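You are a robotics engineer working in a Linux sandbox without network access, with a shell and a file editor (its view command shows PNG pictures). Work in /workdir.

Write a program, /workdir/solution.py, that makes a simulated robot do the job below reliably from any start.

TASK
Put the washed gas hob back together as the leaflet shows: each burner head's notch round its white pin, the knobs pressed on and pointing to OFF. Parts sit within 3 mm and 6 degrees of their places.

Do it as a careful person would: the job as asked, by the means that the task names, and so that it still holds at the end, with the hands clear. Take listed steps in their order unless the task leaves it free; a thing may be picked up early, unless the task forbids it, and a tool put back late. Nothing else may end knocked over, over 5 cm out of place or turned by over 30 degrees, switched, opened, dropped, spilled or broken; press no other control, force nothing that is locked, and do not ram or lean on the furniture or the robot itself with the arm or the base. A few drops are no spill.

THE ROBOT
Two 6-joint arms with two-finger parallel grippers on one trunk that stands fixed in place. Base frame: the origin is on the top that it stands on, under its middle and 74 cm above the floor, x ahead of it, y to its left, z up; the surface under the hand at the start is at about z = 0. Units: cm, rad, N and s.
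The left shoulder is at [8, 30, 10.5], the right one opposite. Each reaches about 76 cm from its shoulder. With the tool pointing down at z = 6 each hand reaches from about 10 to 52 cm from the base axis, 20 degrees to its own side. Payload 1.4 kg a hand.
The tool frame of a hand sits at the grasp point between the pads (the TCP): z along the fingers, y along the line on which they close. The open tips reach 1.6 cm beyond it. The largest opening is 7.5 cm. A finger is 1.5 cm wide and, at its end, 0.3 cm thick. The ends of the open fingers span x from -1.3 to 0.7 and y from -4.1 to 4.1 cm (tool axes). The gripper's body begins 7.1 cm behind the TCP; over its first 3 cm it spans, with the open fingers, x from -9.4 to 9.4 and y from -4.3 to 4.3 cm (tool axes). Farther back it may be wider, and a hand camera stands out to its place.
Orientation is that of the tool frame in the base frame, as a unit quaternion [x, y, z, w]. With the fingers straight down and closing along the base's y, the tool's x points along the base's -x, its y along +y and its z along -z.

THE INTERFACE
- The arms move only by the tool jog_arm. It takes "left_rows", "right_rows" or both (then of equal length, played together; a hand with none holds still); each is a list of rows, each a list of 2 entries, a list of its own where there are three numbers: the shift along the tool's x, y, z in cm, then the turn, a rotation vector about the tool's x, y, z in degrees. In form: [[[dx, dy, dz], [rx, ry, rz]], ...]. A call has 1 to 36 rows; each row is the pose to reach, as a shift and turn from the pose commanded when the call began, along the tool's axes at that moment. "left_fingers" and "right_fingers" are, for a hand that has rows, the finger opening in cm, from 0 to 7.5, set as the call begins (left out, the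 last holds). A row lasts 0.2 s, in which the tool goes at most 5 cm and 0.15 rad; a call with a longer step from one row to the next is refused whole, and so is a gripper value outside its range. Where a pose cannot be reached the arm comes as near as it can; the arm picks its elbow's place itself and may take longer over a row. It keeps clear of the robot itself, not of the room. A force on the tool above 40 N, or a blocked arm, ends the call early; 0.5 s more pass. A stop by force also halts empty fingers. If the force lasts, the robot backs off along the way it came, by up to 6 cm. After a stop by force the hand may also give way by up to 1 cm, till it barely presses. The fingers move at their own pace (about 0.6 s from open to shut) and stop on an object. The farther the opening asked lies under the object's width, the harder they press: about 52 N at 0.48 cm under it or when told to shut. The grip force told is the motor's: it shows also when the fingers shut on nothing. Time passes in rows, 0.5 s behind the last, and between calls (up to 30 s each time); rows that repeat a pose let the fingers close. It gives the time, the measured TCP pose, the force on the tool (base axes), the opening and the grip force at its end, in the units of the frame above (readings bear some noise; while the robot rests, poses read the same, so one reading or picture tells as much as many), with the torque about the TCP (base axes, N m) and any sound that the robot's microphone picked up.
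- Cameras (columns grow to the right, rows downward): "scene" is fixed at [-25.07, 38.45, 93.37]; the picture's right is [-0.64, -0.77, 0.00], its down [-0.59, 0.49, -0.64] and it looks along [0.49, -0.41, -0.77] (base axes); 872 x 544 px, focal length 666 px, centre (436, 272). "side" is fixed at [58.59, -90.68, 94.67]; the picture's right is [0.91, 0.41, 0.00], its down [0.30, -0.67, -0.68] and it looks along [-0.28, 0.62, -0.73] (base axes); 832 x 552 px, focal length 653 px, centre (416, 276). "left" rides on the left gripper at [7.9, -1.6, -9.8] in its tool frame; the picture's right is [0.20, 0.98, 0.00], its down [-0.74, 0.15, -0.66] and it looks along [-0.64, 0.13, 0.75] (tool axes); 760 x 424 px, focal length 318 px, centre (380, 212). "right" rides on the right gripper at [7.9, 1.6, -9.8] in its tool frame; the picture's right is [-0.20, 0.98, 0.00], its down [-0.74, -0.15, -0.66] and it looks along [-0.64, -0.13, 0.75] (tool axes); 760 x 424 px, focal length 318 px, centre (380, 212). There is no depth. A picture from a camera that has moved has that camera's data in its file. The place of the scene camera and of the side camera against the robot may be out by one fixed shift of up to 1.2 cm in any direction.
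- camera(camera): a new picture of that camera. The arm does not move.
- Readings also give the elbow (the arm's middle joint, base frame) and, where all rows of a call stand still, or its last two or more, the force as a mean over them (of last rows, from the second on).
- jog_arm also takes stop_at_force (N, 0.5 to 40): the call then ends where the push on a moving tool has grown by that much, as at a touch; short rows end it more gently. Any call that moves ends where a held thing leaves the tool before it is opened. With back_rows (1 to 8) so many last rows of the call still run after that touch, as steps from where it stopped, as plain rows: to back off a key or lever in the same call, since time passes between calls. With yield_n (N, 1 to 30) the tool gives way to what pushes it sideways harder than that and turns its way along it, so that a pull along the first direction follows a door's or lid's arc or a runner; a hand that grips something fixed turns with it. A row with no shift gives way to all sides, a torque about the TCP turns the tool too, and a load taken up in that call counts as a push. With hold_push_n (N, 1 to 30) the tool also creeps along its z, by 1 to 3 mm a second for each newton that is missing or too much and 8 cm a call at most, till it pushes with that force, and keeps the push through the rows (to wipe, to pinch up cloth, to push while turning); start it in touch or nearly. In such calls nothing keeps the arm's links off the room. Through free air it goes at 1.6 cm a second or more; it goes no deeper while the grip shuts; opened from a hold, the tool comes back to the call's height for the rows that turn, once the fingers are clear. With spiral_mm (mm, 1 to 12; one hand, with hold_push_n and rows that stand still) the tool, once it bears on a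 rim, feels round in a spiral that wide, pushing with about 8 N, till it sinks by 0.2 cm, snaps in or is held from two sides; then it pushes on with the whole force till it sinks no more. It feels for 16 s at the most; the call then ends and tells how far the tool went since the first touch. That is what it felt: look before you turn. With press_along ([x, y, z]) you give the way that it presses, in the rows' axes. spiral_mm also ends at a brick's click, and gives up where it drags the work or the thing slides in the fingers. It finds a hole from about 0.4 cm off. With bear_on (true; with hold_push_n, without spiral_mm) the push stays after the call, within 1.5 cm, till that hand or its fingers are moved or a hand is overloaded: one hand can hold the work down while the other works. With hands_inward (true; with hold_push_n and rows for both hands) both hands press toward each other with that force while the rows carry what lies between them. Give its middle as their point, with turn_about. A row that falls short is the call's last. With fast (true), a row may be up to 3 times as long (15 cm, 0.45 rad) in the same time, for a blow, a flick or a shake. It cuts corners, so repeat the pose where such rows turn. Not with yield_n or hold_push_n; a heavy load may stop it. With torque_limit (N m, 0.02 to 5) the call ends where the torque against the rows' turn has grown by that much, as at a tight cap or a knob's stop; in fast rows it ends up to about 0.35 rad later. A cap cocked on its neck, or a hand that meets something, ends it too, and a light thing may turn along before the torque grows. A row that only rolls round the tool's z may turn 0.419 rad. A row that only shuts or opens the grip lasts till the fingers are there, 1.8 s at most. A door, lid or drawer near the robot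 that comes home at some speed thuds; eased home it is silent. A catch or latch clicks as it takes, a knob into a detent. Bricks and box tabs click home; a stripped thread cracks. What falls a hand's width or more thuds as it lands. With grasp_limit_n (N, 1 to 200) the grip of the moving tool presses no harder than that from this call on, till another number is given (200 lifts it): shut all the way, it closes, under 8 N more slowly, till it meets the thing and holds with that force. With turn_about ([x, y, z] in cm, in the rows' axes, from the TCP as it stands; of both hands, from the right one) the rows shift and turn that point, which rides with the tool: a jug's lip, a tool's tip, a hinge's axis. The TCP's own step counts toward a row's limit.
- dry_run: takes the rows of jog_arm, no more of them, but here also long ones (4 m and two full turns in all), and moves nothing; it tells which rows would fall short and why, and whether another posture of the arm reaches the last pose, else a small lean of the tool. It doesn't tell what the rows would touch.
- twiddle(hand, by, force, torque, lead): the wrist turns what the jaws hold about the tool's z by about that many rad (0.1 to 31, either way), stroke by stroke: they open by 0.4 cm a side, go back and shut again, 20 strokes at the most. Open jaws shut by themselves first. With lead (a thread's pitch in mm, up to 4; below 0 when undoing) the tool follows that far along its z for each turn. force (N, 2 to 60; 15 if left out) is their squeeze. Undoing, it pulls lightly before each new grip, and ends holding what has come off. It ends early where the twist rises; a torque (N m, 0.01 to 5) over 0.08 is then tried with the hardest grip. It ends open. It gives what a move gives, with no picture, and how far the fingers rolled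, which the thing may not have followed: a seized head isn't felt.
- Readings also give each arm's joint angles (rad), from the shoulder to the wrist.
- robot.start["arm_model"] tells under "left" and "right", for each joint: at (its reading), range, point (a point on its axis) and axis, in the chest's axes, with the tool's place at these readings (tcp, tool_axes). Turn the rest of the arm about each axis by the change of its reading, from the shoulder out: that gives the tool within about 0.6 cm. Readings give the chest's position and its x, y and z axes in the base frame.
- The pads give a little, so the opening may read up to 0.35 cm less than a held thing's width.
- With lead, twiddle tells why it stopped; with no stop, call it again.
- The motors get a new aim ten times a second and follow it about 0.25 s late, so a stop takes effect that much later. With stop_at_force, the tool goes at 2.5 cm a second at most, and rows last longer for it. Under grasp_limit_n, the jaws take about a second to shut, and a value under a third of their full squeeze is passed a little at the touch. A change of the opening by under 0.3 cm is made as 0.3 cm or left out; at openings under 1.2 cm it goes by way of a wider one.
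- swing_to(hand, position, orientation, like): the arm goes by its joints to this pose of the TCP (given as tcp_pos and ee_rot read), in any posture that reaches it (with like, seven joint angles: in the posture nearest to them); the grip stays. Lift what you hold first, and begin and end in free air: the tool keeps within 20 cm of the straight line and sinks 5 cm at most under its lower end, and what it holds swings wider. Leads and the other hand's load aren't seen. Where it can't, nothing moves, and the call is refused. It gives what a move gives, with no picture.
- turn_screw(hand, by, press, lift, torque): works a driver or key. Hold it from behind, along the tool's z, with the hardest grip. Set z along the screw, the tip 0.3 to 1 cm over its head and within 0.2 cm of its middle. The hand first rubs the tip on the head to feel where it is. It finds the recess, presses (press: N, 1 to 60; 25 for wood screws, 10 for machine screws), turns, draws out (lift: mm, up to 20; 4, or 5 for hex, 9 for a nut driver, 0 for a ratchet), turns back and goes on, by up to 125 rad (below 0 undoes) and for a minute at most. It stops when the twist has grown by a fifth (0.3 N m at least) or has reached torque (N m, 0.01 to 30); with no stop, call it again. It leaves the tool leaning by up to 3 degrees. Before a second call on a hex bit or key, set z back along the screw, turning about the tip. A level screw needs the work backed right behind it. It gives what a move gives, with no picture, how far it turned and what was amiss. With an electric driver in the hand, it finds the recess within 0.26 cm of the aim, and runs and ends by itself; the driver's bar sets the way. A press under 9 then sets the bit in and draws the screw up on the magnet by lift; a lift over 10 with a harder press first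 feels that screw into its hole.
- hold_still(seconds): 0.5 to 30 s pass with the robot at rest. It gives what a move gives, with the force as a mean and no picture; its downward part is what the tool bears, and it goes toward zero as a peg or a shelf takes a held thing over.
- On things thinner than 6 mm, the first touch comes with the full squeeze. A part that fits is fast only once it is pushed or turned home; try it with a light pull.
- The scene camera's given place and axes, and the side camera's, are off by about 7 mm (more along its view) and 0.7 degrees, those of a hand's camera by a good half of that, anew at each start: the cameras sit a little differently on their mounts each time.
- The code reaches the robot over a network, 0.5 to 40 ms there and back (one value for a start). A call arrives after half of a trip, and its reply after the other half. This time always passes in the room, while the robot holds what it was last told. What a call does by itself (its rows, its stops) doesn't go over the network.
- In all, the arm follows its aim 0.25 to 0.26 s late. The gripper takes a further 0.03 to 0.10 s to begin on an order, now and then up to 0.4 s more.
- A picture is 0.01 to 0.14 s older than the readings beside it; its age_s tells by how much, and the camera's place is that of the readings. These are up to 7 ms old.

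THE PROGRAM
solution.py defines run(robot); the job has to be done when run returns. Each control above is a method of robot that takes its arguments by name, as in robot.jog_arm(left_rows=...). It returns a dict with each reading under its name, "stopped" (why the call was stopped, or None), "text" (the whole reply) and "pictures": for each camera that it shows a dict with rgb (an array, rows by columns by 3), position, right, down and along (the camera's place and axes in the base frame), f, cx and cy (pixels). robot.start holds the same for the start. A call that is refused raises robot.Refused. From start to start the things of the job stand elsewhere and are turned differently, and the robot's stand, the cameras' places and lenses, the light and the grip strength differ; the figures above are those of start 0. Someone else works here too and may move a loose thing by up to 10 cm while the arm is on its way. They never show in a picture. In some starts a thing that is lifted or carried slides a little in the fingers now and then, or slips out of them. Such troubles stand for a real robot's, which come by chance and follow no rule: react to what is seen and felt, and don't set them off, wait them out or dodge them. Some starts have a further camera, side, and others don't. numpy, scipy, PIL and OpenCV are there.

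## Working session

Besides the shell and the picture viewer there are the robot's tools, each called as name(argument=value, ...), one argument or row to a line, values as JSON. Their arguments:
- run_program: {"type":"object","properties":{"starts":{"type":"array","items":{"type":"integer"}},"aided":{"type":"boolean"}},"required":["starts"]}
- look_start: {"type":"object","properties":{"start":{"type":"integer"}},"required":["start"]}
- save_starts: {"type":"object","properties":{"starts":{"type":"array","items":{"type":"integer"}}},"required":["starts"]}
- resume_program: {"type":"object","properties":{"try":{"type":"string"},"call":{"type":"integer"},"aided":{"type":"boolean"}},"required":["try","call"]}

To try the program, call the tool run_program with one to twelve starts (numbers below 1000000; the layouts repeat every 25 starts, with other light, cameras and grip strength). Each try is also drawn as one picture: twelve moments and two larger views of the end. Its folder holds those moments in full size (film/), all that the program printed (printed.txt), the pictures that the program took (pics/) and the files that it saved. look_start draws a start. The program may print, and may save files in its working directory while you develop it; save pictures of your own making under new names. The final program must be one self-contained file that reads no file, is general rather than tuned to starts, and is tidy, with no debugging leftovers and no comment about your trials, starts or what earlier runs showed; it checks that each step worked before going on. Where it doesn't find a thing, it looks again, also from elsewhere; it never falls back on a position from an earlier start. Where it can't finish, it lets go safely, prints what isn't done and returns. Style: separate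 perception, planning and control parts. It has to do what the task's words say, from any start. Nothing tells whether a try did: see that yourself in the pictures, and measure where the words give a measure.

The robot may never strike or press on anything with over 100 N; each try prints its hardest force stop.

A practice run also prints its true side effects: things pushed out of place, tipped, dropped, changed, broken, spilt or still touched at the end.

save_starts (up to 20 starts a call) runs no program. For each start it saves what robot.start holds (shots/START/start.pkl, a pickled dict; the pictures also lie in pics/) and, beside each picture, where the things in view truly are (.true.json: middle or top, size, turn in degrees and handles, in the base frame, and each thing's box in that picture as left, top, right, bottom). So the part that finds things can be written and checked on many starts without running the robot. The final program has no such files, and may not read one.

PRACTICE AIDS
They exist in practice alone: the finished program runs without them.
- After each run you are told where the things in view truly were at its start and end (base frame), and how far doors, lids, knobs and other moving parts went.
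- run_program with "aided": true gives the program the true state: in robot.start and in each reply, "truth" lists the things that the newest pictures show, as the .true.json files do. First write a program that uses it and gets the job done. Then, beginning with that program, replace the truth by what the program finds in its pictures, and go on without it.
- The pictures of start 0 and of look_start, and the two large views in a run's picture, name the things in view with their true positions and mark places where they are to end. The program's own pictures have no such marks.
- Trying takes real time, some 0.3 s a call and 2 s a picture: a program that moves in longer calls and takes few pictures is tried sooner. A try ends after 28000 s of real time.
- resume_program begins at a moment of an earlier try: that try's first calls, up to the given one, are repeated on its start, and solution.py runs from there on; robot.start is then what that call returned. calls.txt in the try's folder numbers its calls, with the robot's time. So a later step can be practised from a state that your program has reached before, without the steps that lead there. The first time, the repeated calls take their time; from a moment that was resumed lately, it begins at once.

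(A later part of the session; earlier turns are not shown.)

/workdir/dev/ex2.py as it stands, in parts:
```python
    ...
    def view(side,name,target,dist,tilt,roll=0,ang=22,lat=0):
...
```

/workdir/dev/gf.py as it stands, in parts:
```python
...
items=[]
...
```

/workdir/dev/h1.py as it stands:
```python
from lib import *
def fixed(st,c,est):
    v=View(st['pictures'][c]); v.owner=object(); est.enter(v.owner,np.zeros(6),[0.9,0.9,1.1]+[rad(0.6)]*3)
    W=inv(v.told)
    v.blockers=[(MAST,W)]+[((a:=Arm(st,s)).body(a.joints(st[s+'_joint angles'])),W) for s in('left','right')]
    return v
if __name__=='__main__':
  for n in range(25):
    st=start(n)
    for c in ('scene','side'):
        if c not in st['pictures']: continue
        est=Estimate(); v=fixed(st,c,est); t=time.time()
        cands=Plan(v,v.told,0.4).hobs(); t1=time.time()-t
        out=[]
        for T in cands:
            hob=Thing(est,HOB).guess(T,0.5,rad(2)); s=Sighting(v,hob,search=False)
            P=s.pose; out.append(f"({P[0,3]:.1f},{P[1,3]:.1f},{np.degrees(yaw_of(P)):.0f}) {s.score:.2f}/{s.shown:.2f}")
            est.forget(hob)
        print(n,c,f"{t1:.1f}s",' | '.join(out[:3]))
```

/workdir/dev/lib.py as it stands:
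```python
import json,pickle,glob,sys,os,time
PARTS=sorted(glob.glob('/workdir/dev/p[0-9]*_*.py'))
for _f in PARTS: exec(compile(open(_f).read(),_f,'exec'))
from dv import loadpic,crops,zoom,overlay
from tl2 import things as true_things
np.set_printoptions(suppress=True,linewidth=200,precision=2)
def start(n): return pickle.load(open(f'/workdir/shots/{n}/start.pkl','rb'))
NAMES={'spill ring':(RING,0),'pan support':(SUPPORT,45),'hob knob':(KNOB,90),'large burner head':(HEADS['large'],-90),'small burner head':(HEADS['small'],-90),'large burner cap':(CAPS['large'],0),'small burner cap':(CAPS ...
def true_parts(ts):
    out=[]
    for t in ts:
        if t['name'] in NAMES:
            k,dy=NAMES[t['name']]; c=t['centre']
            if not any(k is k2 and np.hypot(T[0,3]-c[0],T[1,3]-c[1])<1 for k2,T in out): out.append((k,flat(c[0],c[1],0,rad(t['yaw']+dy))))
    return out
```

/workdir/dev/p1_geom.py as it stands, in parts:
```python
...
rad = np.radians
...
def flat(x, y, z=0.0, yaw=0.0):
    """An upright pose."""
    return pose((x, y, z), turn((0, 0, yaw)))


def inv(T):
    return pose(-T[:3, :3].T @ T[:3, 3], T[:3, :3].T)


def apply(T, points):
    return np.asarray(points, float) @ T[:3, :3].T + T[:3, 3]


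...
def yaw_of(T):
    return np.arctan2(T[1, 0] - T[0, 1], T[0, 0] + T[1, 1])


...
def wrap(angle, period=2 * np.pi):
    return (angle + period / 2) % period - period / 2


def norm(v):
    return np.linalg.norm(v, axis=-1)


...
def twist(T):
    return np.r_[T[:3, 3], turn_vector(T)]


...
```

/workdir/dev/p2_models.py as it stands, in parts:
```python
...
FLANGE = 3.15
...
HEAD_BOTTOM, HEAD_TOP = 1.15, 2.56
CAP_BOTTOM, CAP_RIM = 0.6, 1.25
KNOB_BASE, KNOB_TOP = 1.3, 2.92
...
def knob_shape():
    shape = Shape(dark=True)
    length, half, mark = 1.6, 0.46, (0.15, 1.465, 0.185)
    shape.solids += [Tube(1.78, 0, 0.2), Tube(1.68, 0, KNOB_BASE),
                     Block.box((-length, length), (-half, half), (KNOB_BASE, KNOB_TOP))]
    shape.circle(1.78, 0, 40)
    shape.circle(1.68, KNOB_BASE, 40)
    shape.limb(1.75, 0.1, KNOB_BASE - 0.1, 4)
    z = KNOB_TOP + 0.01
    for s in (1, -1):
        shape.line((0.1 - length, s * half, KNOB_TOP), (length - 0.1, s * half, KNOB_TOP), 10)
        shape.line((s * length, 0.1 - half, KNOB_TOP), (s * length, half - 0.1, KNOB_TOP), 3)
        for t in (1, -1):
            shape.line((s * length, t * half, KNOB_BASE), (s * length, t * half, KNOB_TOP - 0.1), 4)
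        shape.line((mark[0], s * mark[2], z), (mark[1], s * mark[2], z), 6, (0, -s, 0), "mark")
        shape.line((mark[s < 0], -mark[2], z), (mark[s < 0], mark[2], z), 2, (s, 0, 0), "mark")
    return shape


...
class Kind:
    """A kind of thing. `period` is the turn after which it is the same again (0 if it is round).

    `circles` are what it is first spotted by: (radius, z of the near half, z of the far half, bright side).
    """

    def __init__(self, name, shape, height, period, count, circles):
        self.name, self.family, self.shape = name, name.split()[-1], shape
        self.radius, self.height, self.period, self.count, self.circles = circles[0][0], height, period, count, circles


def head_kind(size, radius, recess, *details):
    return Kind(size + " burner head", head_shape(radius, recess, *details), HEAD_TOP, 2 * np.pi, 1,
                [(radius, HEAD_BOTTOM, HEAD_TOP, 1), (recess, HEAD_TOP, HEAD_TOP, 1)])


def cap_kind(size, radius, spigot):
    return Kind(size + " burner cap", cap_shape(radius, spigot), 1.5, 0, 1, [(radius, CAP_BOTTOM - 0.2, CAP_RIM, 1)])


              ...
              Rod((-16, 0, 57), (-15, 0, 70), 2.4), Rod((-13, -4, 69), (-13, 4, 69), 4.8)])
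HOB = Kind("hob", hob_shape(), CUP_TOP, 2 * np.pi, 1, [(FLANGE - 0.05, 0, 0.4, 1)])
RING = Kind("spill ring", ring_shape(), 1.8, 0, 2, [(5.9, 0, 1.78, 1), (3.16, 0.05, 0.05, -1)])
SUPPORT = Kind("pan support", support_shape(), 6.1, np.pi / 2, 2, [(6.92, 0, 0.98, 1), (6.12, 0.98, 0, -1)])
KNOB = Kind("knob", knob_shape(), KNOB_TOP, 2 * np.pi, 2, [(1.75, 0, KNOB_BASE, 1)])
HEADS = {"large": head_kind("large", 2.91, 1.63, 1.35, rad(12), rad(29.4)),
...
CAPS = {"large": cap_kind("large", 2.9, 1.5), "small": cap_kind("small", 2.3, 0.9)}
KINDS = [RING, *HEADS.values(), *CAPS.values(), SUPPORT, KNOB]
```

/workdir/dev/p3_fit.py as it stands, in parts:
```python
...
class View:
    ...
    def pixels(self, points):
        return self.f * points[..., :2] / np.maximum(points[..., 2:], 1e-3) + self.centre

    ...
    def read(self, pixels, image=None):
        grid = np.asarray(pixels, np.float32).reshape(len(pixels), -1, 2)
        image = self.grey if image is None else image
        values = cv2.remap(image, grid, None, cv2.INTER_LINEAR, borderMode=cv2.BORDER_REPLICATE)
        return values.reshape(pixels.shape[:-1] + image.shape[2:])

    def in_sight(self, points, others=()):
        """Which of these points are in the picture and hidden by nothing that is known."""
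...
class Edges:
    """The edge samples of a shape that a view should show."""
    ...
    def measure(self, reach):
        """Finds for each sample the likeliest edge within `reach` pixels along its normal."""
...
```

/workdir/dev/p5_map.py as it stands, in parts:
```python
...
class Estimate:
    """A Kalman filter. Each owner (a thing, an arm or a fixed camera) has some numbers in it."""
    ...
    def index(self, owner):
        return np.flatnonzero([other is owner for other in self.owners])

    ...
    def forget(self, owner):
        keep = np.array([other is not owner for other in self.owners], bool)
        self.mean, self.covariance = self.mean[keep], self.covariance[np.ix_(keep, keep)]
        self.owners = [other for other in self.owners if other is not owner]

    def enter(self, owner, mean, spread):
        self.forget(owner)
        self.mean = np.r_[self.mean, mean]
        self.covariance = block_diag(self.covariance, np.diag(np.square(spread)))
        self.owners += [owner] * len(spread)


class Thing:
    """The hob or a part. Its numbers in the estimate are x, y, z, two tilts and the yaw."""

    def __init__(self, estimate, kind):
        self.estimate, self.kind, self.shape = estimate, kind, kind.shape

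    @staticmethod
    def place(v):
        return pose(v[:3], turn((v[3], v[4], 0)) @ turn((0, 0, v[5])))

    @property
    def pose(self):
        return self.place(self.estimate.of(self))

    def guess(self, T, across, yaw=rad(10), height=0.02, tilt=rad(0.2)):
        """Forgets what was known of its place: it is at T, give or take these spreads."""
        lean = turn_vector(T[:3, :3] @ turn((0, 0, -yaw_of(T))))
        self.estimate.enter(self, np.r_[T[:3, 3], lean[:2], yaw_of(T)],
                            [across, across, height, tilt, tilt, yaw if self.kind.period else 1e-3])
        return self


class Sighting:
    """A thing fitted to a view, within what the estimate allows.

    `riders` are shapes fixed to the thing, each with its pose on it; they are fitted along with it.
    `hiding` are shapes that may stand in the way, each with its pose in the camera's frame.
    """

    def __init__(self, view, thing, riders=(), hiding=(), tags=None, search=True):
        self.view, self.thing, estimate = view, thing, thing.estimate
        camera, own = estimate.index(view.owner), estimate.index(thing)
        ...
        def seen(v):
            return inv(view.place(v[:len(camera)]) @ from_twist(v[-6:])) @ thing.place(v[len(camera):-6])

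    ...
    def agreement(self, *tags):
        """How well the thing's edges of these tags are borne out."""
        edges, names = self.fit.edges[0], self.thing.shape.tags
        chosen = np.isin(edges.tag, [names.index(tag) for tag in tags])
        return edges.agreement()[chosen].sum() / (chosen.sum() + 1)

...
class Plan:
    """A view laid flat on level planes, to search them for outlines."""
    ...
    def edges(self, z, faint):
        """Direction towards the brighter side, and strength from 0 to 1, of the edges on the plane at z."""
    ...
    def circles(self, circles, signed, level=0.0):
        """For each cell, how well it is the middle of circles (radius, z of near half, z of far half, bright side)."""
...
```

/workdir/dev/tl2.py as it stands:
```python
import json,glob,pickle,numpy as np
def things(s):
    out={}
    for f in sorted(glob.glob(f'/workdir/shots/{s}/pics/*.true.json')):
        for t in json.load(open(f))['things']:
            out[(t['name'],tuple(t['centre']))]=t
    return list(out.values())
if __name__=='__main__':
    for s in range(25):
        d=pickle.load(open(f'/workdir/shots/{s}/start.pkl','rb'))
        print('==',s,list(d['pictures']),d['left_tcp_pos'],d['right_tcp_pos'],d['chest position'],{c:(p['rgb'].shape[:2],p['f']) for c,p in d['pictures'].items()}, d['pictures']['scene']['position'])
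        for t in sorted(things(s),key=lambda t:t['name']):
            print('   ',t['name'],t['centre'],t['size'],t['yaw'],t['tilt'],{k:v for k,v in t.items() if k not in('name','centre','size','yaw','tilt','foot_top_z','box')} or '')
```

```bash
cd /workdir/dev; python3 - <<'E'
s=open('p2_models.py').read()
s=s.replace("(length - 0.1, s * half, KNOB_TOP), 10)","(length - 0.1, s * half, KNOB_TOP), 10, tag=\"bar\")")
s=s.replace("(s * length, half - 0.1, KNOB_TOP), 3)","(s * length, half - 0.1, KNOB_TOP), 3, tag=\"bar\")")
s=s.replace("(s * length, t * half, KNOB_TOP - 0.1), 4)","(s * length, t * half, KNOB_TOP - 0.1), 4, tag=\"bar\")")
s=s.replace('''KINDS = [RING''','''ROUND_TAGS, TURNED_TAGS = ("outline", "recess", "dot"), ("prong", "bar", "mark", "slot", "notch")
KINDS = [RING''')
open('p2_models.py','w').write(s)
s=open('p5_map.py').read()
s=s.replace("chosen = np.isin(edges.tag, [names.index(tag) for tag in tags])","chosen = np.isin(edges.tag, [i for i, name in enumerate(names) if name in tags])")
s=s.replace('''    @property
    def pose(self):
        """The thing's pose as''','''    @property
    def resolution(self):
        """Pixels to the cm."""
        return self.view.f / self.seen[2, 3]

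    def tone(self):
        """The colour of the thing's top, as a share of that of its surroundings."""
        kind, around = self.thing.kind, np.linspace(0, 2 * np.pi, 40, endpoint=False)
        radius, z = kind.face
        colours = []
        for r, height in ((radius, z), (kind.radius + 1.6, 0)):
            points = apply(self.seen, np.c_[r * np.cos(around), r * np.sin(around), 0 * around + height])
            points = points[self.view.in_sight(points)]
            if not len(points):
                return np.ones(3)
            colours.append(np.median(self.view.read(self.view.pixels(points), self.view.rgb), axis=0) + 1)
        return colours[0] / colours[1]

    @property
    def pose(self):
        """The thing's pose as''')
s=s.rstrip()+'''


def likely_turns(view, kind, seen, hiding=()):
    """The turns about its own axis that lay a part's details best on the picture."""
    step = rad({"head": 2, "support": 5, "knob": 10}[kind.family])
    angles = np.arange(0, kind.period - 1e-6, step)
    scores = []
    for angle in angles:
        agreement = Edges(view, kind.shape, seen @ flat(0, 0, 0, angle), hiding, TURNED_TAGS).measure(3).agreement(1.5)
        scores.append(agreement.sum() / (len(agreement) + 3))
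    scores = np.array(scores)
    peaks = np.flatnonzero((scores >= np.roll(scores, 1)) & (scores >= np.roll(scores, -1)))
    return angles[peaks[np.argsort(-scores[peaks])[:3]]]


def examine(view, thing, T, hiding=(), **spreads):
    """Fits a part that is about at T and turned anyhow. Returns the sighting that its guess is left at."""
    kind = thing.kind
    sighting = Sighting(view, thing.guess(T, 3.0, **spreads), hiding=hiding, tags=ROUND_TAGS, search=False)
    if not kind.period or sighting.score < 0.3 or kind.family == "head" and sighting.resolution < 11:
        return sighting
    options = [sighting.pose @ flat(0, 0, 0, angle) for angle in likely_turns(view, kind, sighting.seen, hiding)]
    trials = [Sighting(view, thing.guess(option, 3.0, **spreads), hiding=hiding, search=False) for option in options]
    best = int(np.argmax([trial.score + trial.agreement("mark", "notch") / 4 for trial in trials]))
    thing.guess(options[best], 3.0, **spreads)
    return trials[best]


'''
open('p5_map.py','w').write(s)
s=open('p2_models.py').read()
s=s.replace('''    `circles` are what it is first spotted by: (radius, z of the near half, z of the far half, bright side).
''','''    `circles` are what it is first spotted by: (radius, z of the near half, z of the far half, bright side).
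    `face` is a circle (radius, z) on its top, where its colour is read.
''')
s=s.replace("period, count, circles):","period, count, circles, face):").replace("= circles[0][0], height, period, count, circles\n","= circles[0][0], height, period, count, circles\n        self.face = face\n")
s=s.replace("(recess, HEAD_TOP, HEAD_TOP, 1)])","(recess, HEAD_TOP, HEAD_TOP, 1)], (recess + 0.4, HEAD_TOP))")
s=s.replace("[(radius, CAP_BOTTOM - 0.2, CAP_RIM, 1)])","[(radius, CAP_BOTTOM - 0.2, CAP_RIM, 1)],\n                (radius - 0.6, CAP_RIM))")
s=s.replace("[(FLANGE - 0.05, 0, 0.4, 1)])","[(FLANGE - 0.05, 0, 0.4, 1)], (2.5, 0.4))").replace("(3.16, 0.05, 0.05, -1)])","(3.16, 0.05, 0.05, -1)], (4.5, 0.1))").replace("(6.12, 0.98, 0, -1)])","(6.12, 0.98, 0, -1)], (6.5, 0.6))").replace("[(1.75, 0, KNOB_BASE, 1)])","[(1.75, 0, KNOB_BASE, 1)], (1.2, KNOB_BASE))")
open('p2_models.py','w').write(s)
E
cat > d2.py <<'E'
from h1 import *
H=pickle.load(open('hobs.pkl','rb'))
res=[]
for n in range(int(sys.argv[1]),25,2):
    st=start(n); P,cams=H[n]; tp=true_parts(true_things(n))
    for c,cam in zip(('scene','side'),cams):
        est=Estimate(); v=fixed(st,c,est); est.enter(v.owner,twist(inv(v.told)@cam),[.5]*3+[rad(.3)]*3)
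        W=inv(cam); v.blockers=[(sh,W) for sh,_ in v.blockers]+[(HOB.shape,W@P)]
        t=time.time(); plan=Plan(v,cam,0.25); 
        for kind in KINDS:
            sc=plan.circles(kind.circles,kind.shape.dark)
            pk=plan.peaks(sc,0.6,40)
            hp=lambda p:apply(inv(P),[*p[1],0])
            pk=[p for p in pk if v.in_sight(apply(W,[[*p[1],1.0]]))[0] and hp(p)[0]<34 and not (hp(p)[0]>-12 and abs(hp(p)[1])<19)][:6]
            for p in pk:
                th=Thing(est,kind); s=examine(v,th,flat(*p[1])); est.forget(th)
                near=[(k2,T2) for k2,T2 in tp if norm(s.pose[:2,3]-T2[:2,3])<1.0]
                oth=[x['name'] for x in true_things(n) if norm(s.pose[:2,3]-x['centre'][:2])<1.5]
                ok=any(k2 is kind for k2,_ in near)
                dy=np.degrees(wrap(yaw_of(s.pose)-yaw_of(near[0][1]),kind.period)) if ok and kind.period else 0
                res.append(dict(kind=kind.name,n=n,c=c,ok=ok,what=oth[:1],p=p[0],score=s.score,shown=s.shown,tone=s.tone(),res=s.resolution,dy=dy,mark=s.agreement('mark'),turned=s.agreement(*TURNED_TAGS),rec=s.agreement('recess','dot'),at=apply(inv(P),s.pose[:3,3]),err=norm(s.pose[:2,3]-near[0][1][:2,3]) if ok else 0))
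        t=time.time()-t
pickle.dump(res,open(f'/tmp/d{sys.argv[1]}.pkl','wb')); print(t)
E
export OMP_NUM_THREADS=1 OPENBLAS_NUM_THREADS=1; python3 d2.py 0 & python3 d2.py 1; wait; cat > d3.py <<'E'
import pickle,numpy as np,collections
np.set_printoptions(suppress=True,linewidth=200,precision=2)
r=pickle.load(open('/tmp/d0.pkl','rb'))+pickle.load(open('/tmp/d1.pkl','rb'))
for name in sorted({x['kind'] for x in r}):
    q=[x for x in r if x['kind']==name and x['ok'] and x['shown']>.6]
    Q=lambda k:np.quantile([k(x) if callable(k) else x[k] for x in q],[0,.1,.5,.9,1])
    print(name,len(q),'score',Q('score'),'tone',Q(lambda x:x['tone'].mean()),'chroma',Q(lambda x:np.log(x['tone'][0]/x['tone'][2])),'\n    err',Q('err'),'dy',Q(lambda x:abs(x['dy'])),'mark',Q('mark'),'rec',Q('rec'))
    for x in sorted([x for x in r if x['kind']==name and not x['ok'] and x['shown']>.6],key=lambda x:-x['score'])[:6]:
        print('      F',x['n'],x['c'],x['what'],f"s {x['score']:.2f} sh {x['shown']:.2f} mark {x['mark']:.2f} rec {x['rec']:.2f} res {x['res']:.1f}",x['tone'],x['at'][:2].round())
E
python3 d3.py
```

```text
7.168593406677246
9.793522119522095
knob 67 score [0.77 0.84 0.88 0.91 0.93] tone [0.09 0.11 0.14 0.2  0.45] chroma [-0.16 -0.11 -0.04  0.05  0.29] 
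    err [0.01 0.06 0.19 0.55 0.9 ] dy [ 0.03  0.45  1.68  5.09 17.52] mark [0.36 0.77 0.9  0.94 0.94] rec [0. 0. 0. 0. 0.]
      F 24 side ['hob knob'] s 0.90 sh 1.00 mark 0.74 rec 0.00 res 4.9 [0.09 0.09 0.1 ] [-21.   1.]
      F 14 scene ['hob knob'] s 0.87 sh 1.00 mark 0.77 rec 0.00 res 4.3 [0.09 0.09 0.09] [-14. -36.]
      F 5 side [] s 0.86 sh 1.00 mark 0.64 rec 0.00 res 4.9 [0.12 0.11 0.12] [-23. -38.]
      F 7 scene ['hob knob'] s 0.83 sh 1.00 mark 0.82 rec 0.00 res 4.1 [0.19 0.19 0.19] [-32.  42.]
      F 12 side [] s 0.77 sh 1.00 mark 0.79 rec 0.00 res 4.7 [0.43 0.44 0.48] [ 28. -21.]
      F 15 side [] s 0.75 sh 1.00 mark 0.49 rec 0.00 res 4.9 [0.2  0.53 0.31] [ -2. -64.]
large burner cap 36 score [0.75 0.8  0.85 0.92 0.93] tone [0.19 0.21 0.26 0.32 0.37] chroma [-0.13 -0.11 -0.08 -0.04  0.07] 
    err [0.02 0.05 0.13 0.63 0.96] dy [0. 0. 0. 0. 0.] mark [0. 0. 0. 0. 0.] rec [0. 0. 0. 0. 0.]
      F 23 scene ['large burner head'] s 0.75 sh 1.00 mark 0.00 rec 0.00 res 4.6 [0.96 0.96 0.95] [-23.  19.]
      F 24 side ['large burner head'] s 0.74 sh 1.00 mark 0.00 rec 0.00 res 4.2 [0.65 0.63 0.65] [-27.  35.]
      F 24 scene [] s 0.73 sh 1.00 mark 0.00 rec 0.00 res 6.2 [0.28 0.2  0.26] [-5. 88.]
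      F 4 side ['large burner head'] s 0.73 sh 1.00 mark 0.00 rec 0.00 res 4.6 [0.76 0.78 0.79] [-16.  31.]
      F 24 side [] s 0.71 sh 1.00 mark 0.00 rec 0.00 res 3.2 [0.26 0.43 0.96] [-20.  99.]
      F 16 side ['small burner cap'] s 0.70 sh 0.63 mark 0.00 rec 0.00 res 4.1 [0.32 0.31 0.32] [-23.  23.]
large burner head 38 score [0.78 0.81 0.85 0.91 0.93] tone [0.59 0.65 0.83 1.08 1.18] chroma [-0.09 -0.05 -0.01  0.02  0.03] 
    err [0.01 0.05 0.12 0.38 0.91] dy [  2.01   7.66 100.67 152.85 165.86] mark [0. 0. 0. 0. 0.] rec [0.86 0.89 0.93 0.96 0.97]
      F 22 side ['small burner head'] s 0.73 sh 0.83 mark 0.00 rec 0.70 res 3.8 [0.55 0.55 0.55] [-21. -24.]
      F 6 side [] s 0.73 sh 1.00 mark 0.00 rec 0.65 res 3.2 [0.33 0.42 0.95] [-20. 100.]
      F 1 scene [] s 0.72 sh 1.00 mark 0.00 rec 0.68 res 3.5 [0.24 0.35 0.87] [-20.  99.]
      F 12 side [] s 0.68 sh 0.89 mark 0.00 rec 0.80 res 3.9 [1.69 1.99 2.09] [ 21. -86.]
      F 16 side [] s 0.68 sh 0.70 mark 0.00 rec 0.68 res 3.6 [0.52 0.53 0.5 ] [21. 44.]
      F 13 side [] s 0.68 sh 1.00 mark 0.00 rec 0.69 res 3.2 [0.25 0.37 0.88] [-20.  99.]
pan support 63 score [0.76 0.79 0.86 0.91 0.93] tone [0.13 0.15 0.19 0.22 0.24] chroma [-0.12 -0.08 -0.05  0.04  0.16] 
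    err [0.02 0.07 0.2  0.52 0.8 ] dy [0.02 0.04 0.24 0.48 0.61] mark [0. 0. 0. 0. 0.] rec [0. 0. 0. 0. 0.]
      F 19 side ['pan support'] s 0.84 sh 1.00 mark 0.00 rec 0.00 res 2.6 [0.16 0.15 0.13] [ 10. -48.]
small burner cap 42 score [0.77 0.82 0.87 0.92 0.94] tone [0.2  0.26 0.32 0.35 0.39] chroma [-0.19 -0.13 -0.07 -0.03  0.02] 
    err [0.02 0.03 0.17 0.48 0.92] dy [0. 0. 0. 0. 0.] mark [0. 0. 0. 0. 0.] rec [0. 0. 0. 0. 0.]
      F 9 scene ['small burner cap'] s 0.83 sh 1.00 mark 0.00 rec 0.00 res 3.4 [0.24 0.25 0.26] [17. 35.]
      F 15 side ['small burner head'] s 0.81 sh 1.00 mark 0.00 rec 0.00 res 5.0 [0.76 0.76 0.77] [-17. -32.]
      F 12 side [] s 0.80 sh 0.68 mark 0.00 rec 0.00 res 5.3 [0.73 0.72 0.72] [-12. -35.]
      F 13 side [] s 0.80 sh 1.00 mark 0.00 rec 0.00 res 3.1 [0.1  0.24 0.65] [-19. 102.]
      F 22 side ['small burner head'] s 0.79 sh 1.00 mark 0.00 rec 0.00 res 3.8 [0.56 0.56 0.56] [-21. -26.]
      F 14 scene [] s 0.78 sh 0.67 mark 0.00 rec 0.00 res 3.8 [0.27 0.55 0.35] [ -1. -64.]
small burner head 34 score [0.72 0.78 0.84 0.9  0.91] tone [0.55 0.58 0.75 0.97 1.07] chroma [-0.04 -0.03 -0.02  0.02  0.05] 
    err [0.   0.04 0.09 0.34 0.61] dy [  9.26  24.07  94.08 165.96 176.95] mark [0. 0. 0. 0. 0.] rec [0.67 0.8  0.94 0.95 0.96]
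      F 23 scene ['large burner head'] s 0.76 sh 1.00 mark 0.00 rec 0.74 res 4.6 [0.65 0.65 0.65] [-23.  18.]
      F 19 side ['large burner head'] s 0.75 sh 1.00 mark 0.00 rec 0.71 res 3.4 [0.6  0.6  0.61] [-25.  26.]
      F 3 side ['large burner head'] s 0.75 sh 1.00 mark 0.00 rec 0.69 res 4.2 [1.2  1.2  1.19] [ 5. 46.]
      F 17 scene [] s 0.74 sh 1.00 mark 0.00 rec 0.66 res 4.7 [1.62 1.1  0.95] [-10.  72.]
      F 4 side [] s 0.74 sh 1.00 mark 0.00 rec 0.69 res 4.9 [1.65 1.1  0.95] [-11.  71.]
      F 20 side ['limescaled spray plate'] s 0.73 sh 1.00 mark 0.00 rec 0.66 res 5.2 [1.51 1.07 0.99] [-10.  73.]
spill ring 60 score [0.79 0.83 0.88 0.92 0.93] tone [0.13 0.17 0.27 0.36 0.61] chroma [-0.2  -0.16 -0.07 -0.03  0.01] 
    err [0.08 0.21 0.52 0.91 0.99] dy [0. 0. 0. 0. 0.] mark [0. 0. 0. 0. 0.] rec [0. 0. 0. 0. 0.]
      F 12 scene [] s 0.93 sh 0.75 mark 0.00 rec 0.00 res 3.4 [0.15 0.15 0.16] [ 18. -27.]
      F 22 side ['spill ring'] s 0.92 sh 1.00 mark 0.00 rec 0.00 res 3.4 [0.14 0.14 0.15] [-11. -47.]
      F 20 side ['spill ring'] s 0.92 sh 0.68 mark 0.00 rec 0.00 res 3.4 [0.19 0.2  0.21] [  6. -29.]
      F 19 side [] s 0.92 sh 0.65 mark 0.00 rec 0.00 res 2.8 [0.16 0.16 0.16] [  4. -28.]
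      F 10 scene ['spill ring'] s 0.92 sh 0.87 mark 0.00 rec 0.00 res 4.3 [0.2  0.2  0.21] [  3. -28.]
      F 5 scene ['spill ring'] s 0.91 sh 0.88 mark 0.00 rec 0.00 res 4.2 [0.2  0.21 0.22] [ 9. 27.]
```

```bash
cd /workdir/dev; cat gf.py | head -50; python3 - <<'E'
from lib import *
log,fr=pickle.load(open('../runs/004_start25/log.pkl','rb'))
print(type(log[0]),len(log),len(fr))
e=log[3]
def show(x,d=0):
    if isinstance(x,dict): return {k:show(v) for k,v in x.items() if k not in('rgb','text','truth')}
    if isinstance(x,(list,tuple)) and len(x) and isinstance(x[0],(dict,str)): return [show(v) for v in x]
    return x.tolist() if isinstance(x,np.ndarray) and x.size<20 else ('arr' if isinstance(x,np.ndarray) else x)
print(show(e))
E
```

```text
from bundle import *
NOM={'left':from_twist(np.array([7.8615,-1.6266,-9.9682,-0.5995,-0.4878,1.3041])),'right':from_twist(np.array([7.8751,1.626,-9.7233,-0.5151,-0.6325,1.6897]))}
D=dict(zt=1.45,xf0=0.65,xb0=0.3,y0=0.2, z1=0.9,xb1=-0.5, z2=-1.6,xf2=0.7,y2=0.62,xb2=-2.3, z3=-5.4,xf3=0.7,y3=2.4,xb3=-5.0,i3=0.25)
def build(d):
    out={}
    for s in (1,-1):
        sh=Shape(dark=True)
        f=lambda a,b,t:a+(b-a)*t
        t=(d['z1']-d['zt'])/(d['z2']-d['zt'])
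        lv=[(d['zt'],d['xb0'],d['xf0'],0,d['y0']),(d['z1'],d['xb1'],f(d['xf0'],d['xf2'],t),0,f(d['y0'],d['y2'],t)),(d['z2'],d['xb2'],d['xf2'],0,d['y2']),(d['z3'],d['xb3'],d['xf3'],d['i3'],d['y3'])]
        C=[np.array([(x,s*y,z) for x in (xb,xf) for y in (yi,yo)]) for z,xb,xf,yi,yo in lv]
        for a,b,n in zip(C,C[1:],(3,10,12)):
            sh.solids.append(Block(np.r_[a,b]))
            for i in range(4): sh.line(a[i],b[i],n)
        sh.line(C[0][0],C[0][1],2);sh.line(C[0][2],C[0][3],2);sh.line(C[0][0],C[0][2],1);sh.line(C[0][1],C[0][3],1)
        out[s]=sh
    return out
log,fl=pickle.load(open('../runs/004_start25/log.pkl','rb'))
items=[]
for l in log:
    if l['name']=='fingers' and l['reading'][l['side']+'_gripper_width']>1: items.append(((25,l['side']),View(l['pic']),l['reading'][l['side']+'_gripper_width']))
for s in range(25):
    d=pickle.load(open(f'../shots/{s}/start.pkl','rb'))
    for side in NOM: items.append(((s,side),View(d['pictures'][side]),7.5))
keys=sorted({k for k,_,_ in items}); x=np.zeros(6*len(keys)); obs=[]
S=build(D); done=set()
for k,v,w in items:
    i=6*keys.index(k); N=NOM[k[1]]
    mk=lambda i,N,s,w:(lambda x:inv(N@from_twist(x[i:i+6]))@pose((0,s*w/2,0)))
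    if k not in done:
        done.add(k); best=None
        for dx in (-.3,0,.3):
          for dy in (-.3,0,.3):
            f=Fit([Target(v,S[s],mk(0,N,s,w)) for s in (1,-1)],[.3]*3+[.005]*3,start=[dx,dy,0,0,0,0],reaches=(10,6,3))
            if best is None or f.score>best.score: best=f
        x[i:i+6]=best.x
    for s in (1,-1): obs.append((v,s,mk(i,N,s,w),list(range(i,i+6)),lambda x,S:(),None))
D,x,E=bundle(build,D,list(D),obs,len(x),([.25]*3+[.004]*3)*len(keys),x,reaches=(8,5,3,2,2,2),dsig=1)
for side in NOM:
    xs=np.array([x[6*i:6*i+6] for i,k in enumerate(keys) if k[1]==side]); print(side,(xs.mean(0)*[1,1,1,57,57,57]),xs.std(0)*[1,1,1,57,57,57])
    print(' tool-frame shift',np.mean([ (NOM[side]@from_twist(a))[:3,3] for a in xs],0))
print(np.array([e.agreement().mean() for e in E]).round(1))
crops([overlay(obs[i][0],E[i:i+2],1)[::-1,::-1][:300,100:660] for i in (0,14,30,40)],cols=2)
pickle.dump((D,keys,x),open('finger.pkl','wb'))
<class 'dict'> 50 148
{'name': 'hob', 'side': 'right', 'reading': {'stopped': None, 't': 8.7, 'left_tcp_pos': [39.28, 29.56, 12.58], 'left_ee_rot': [-0.001, 1.0, -0.003, -0.01], 'left_contact_force': [-0.5, 0.3, -0.3], 'left_mean force': [-0.24, -0.14, 0.2], 'left_moment': [0.01, 0.01, -0.01], 'left_gripper_width': 7.5, 'left_finger_force': 0.0, 'left_joint angles': [0.009, 0.431, 0.0, 1.299, 1.433, 1.564, 0.01], 'left_elbow': [19.01, 29.89, 34.49], 'right_tcp_pos': [43.43, -32.99, 11.68], 'right_ee_rot': [0.043, 0.999, -0.002, 0.005], 'right_contact_force': [-5.4, 0.6, -2.1], 'right_mean force': [-6.13, 0.35, -2.46], 'right_moment': [0.0, -0.05, -0.01], 'right_gripper_width': 7.5, 'right_finger_force': 0.1, 'right_joint angles': [-0.079, 0.592, 0.0, 1.087, 1.454, 1.574, 0.005], 'right_elbow': [22.69, -31.3, 32.39], 'chest position':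 [0.0, 0.0, 10.49], 'chest axes': [[1.0, 0.0, 0.0], [0.0, 1.0, 0.0], [0.0, 0.0, 1.0]]}, 'pic': {'position': [35.63, -30.6, 21.32], 'right': [0.2844, 0.9587, -0.0023], 'down': [0.7165, -0.2109, 0.665], 'along': [0.637, -0.1908, -0.7469], 'f': 317.7, 'cx': 380.0, 'cy': 212.0, 'age_s': 0.028}}
```

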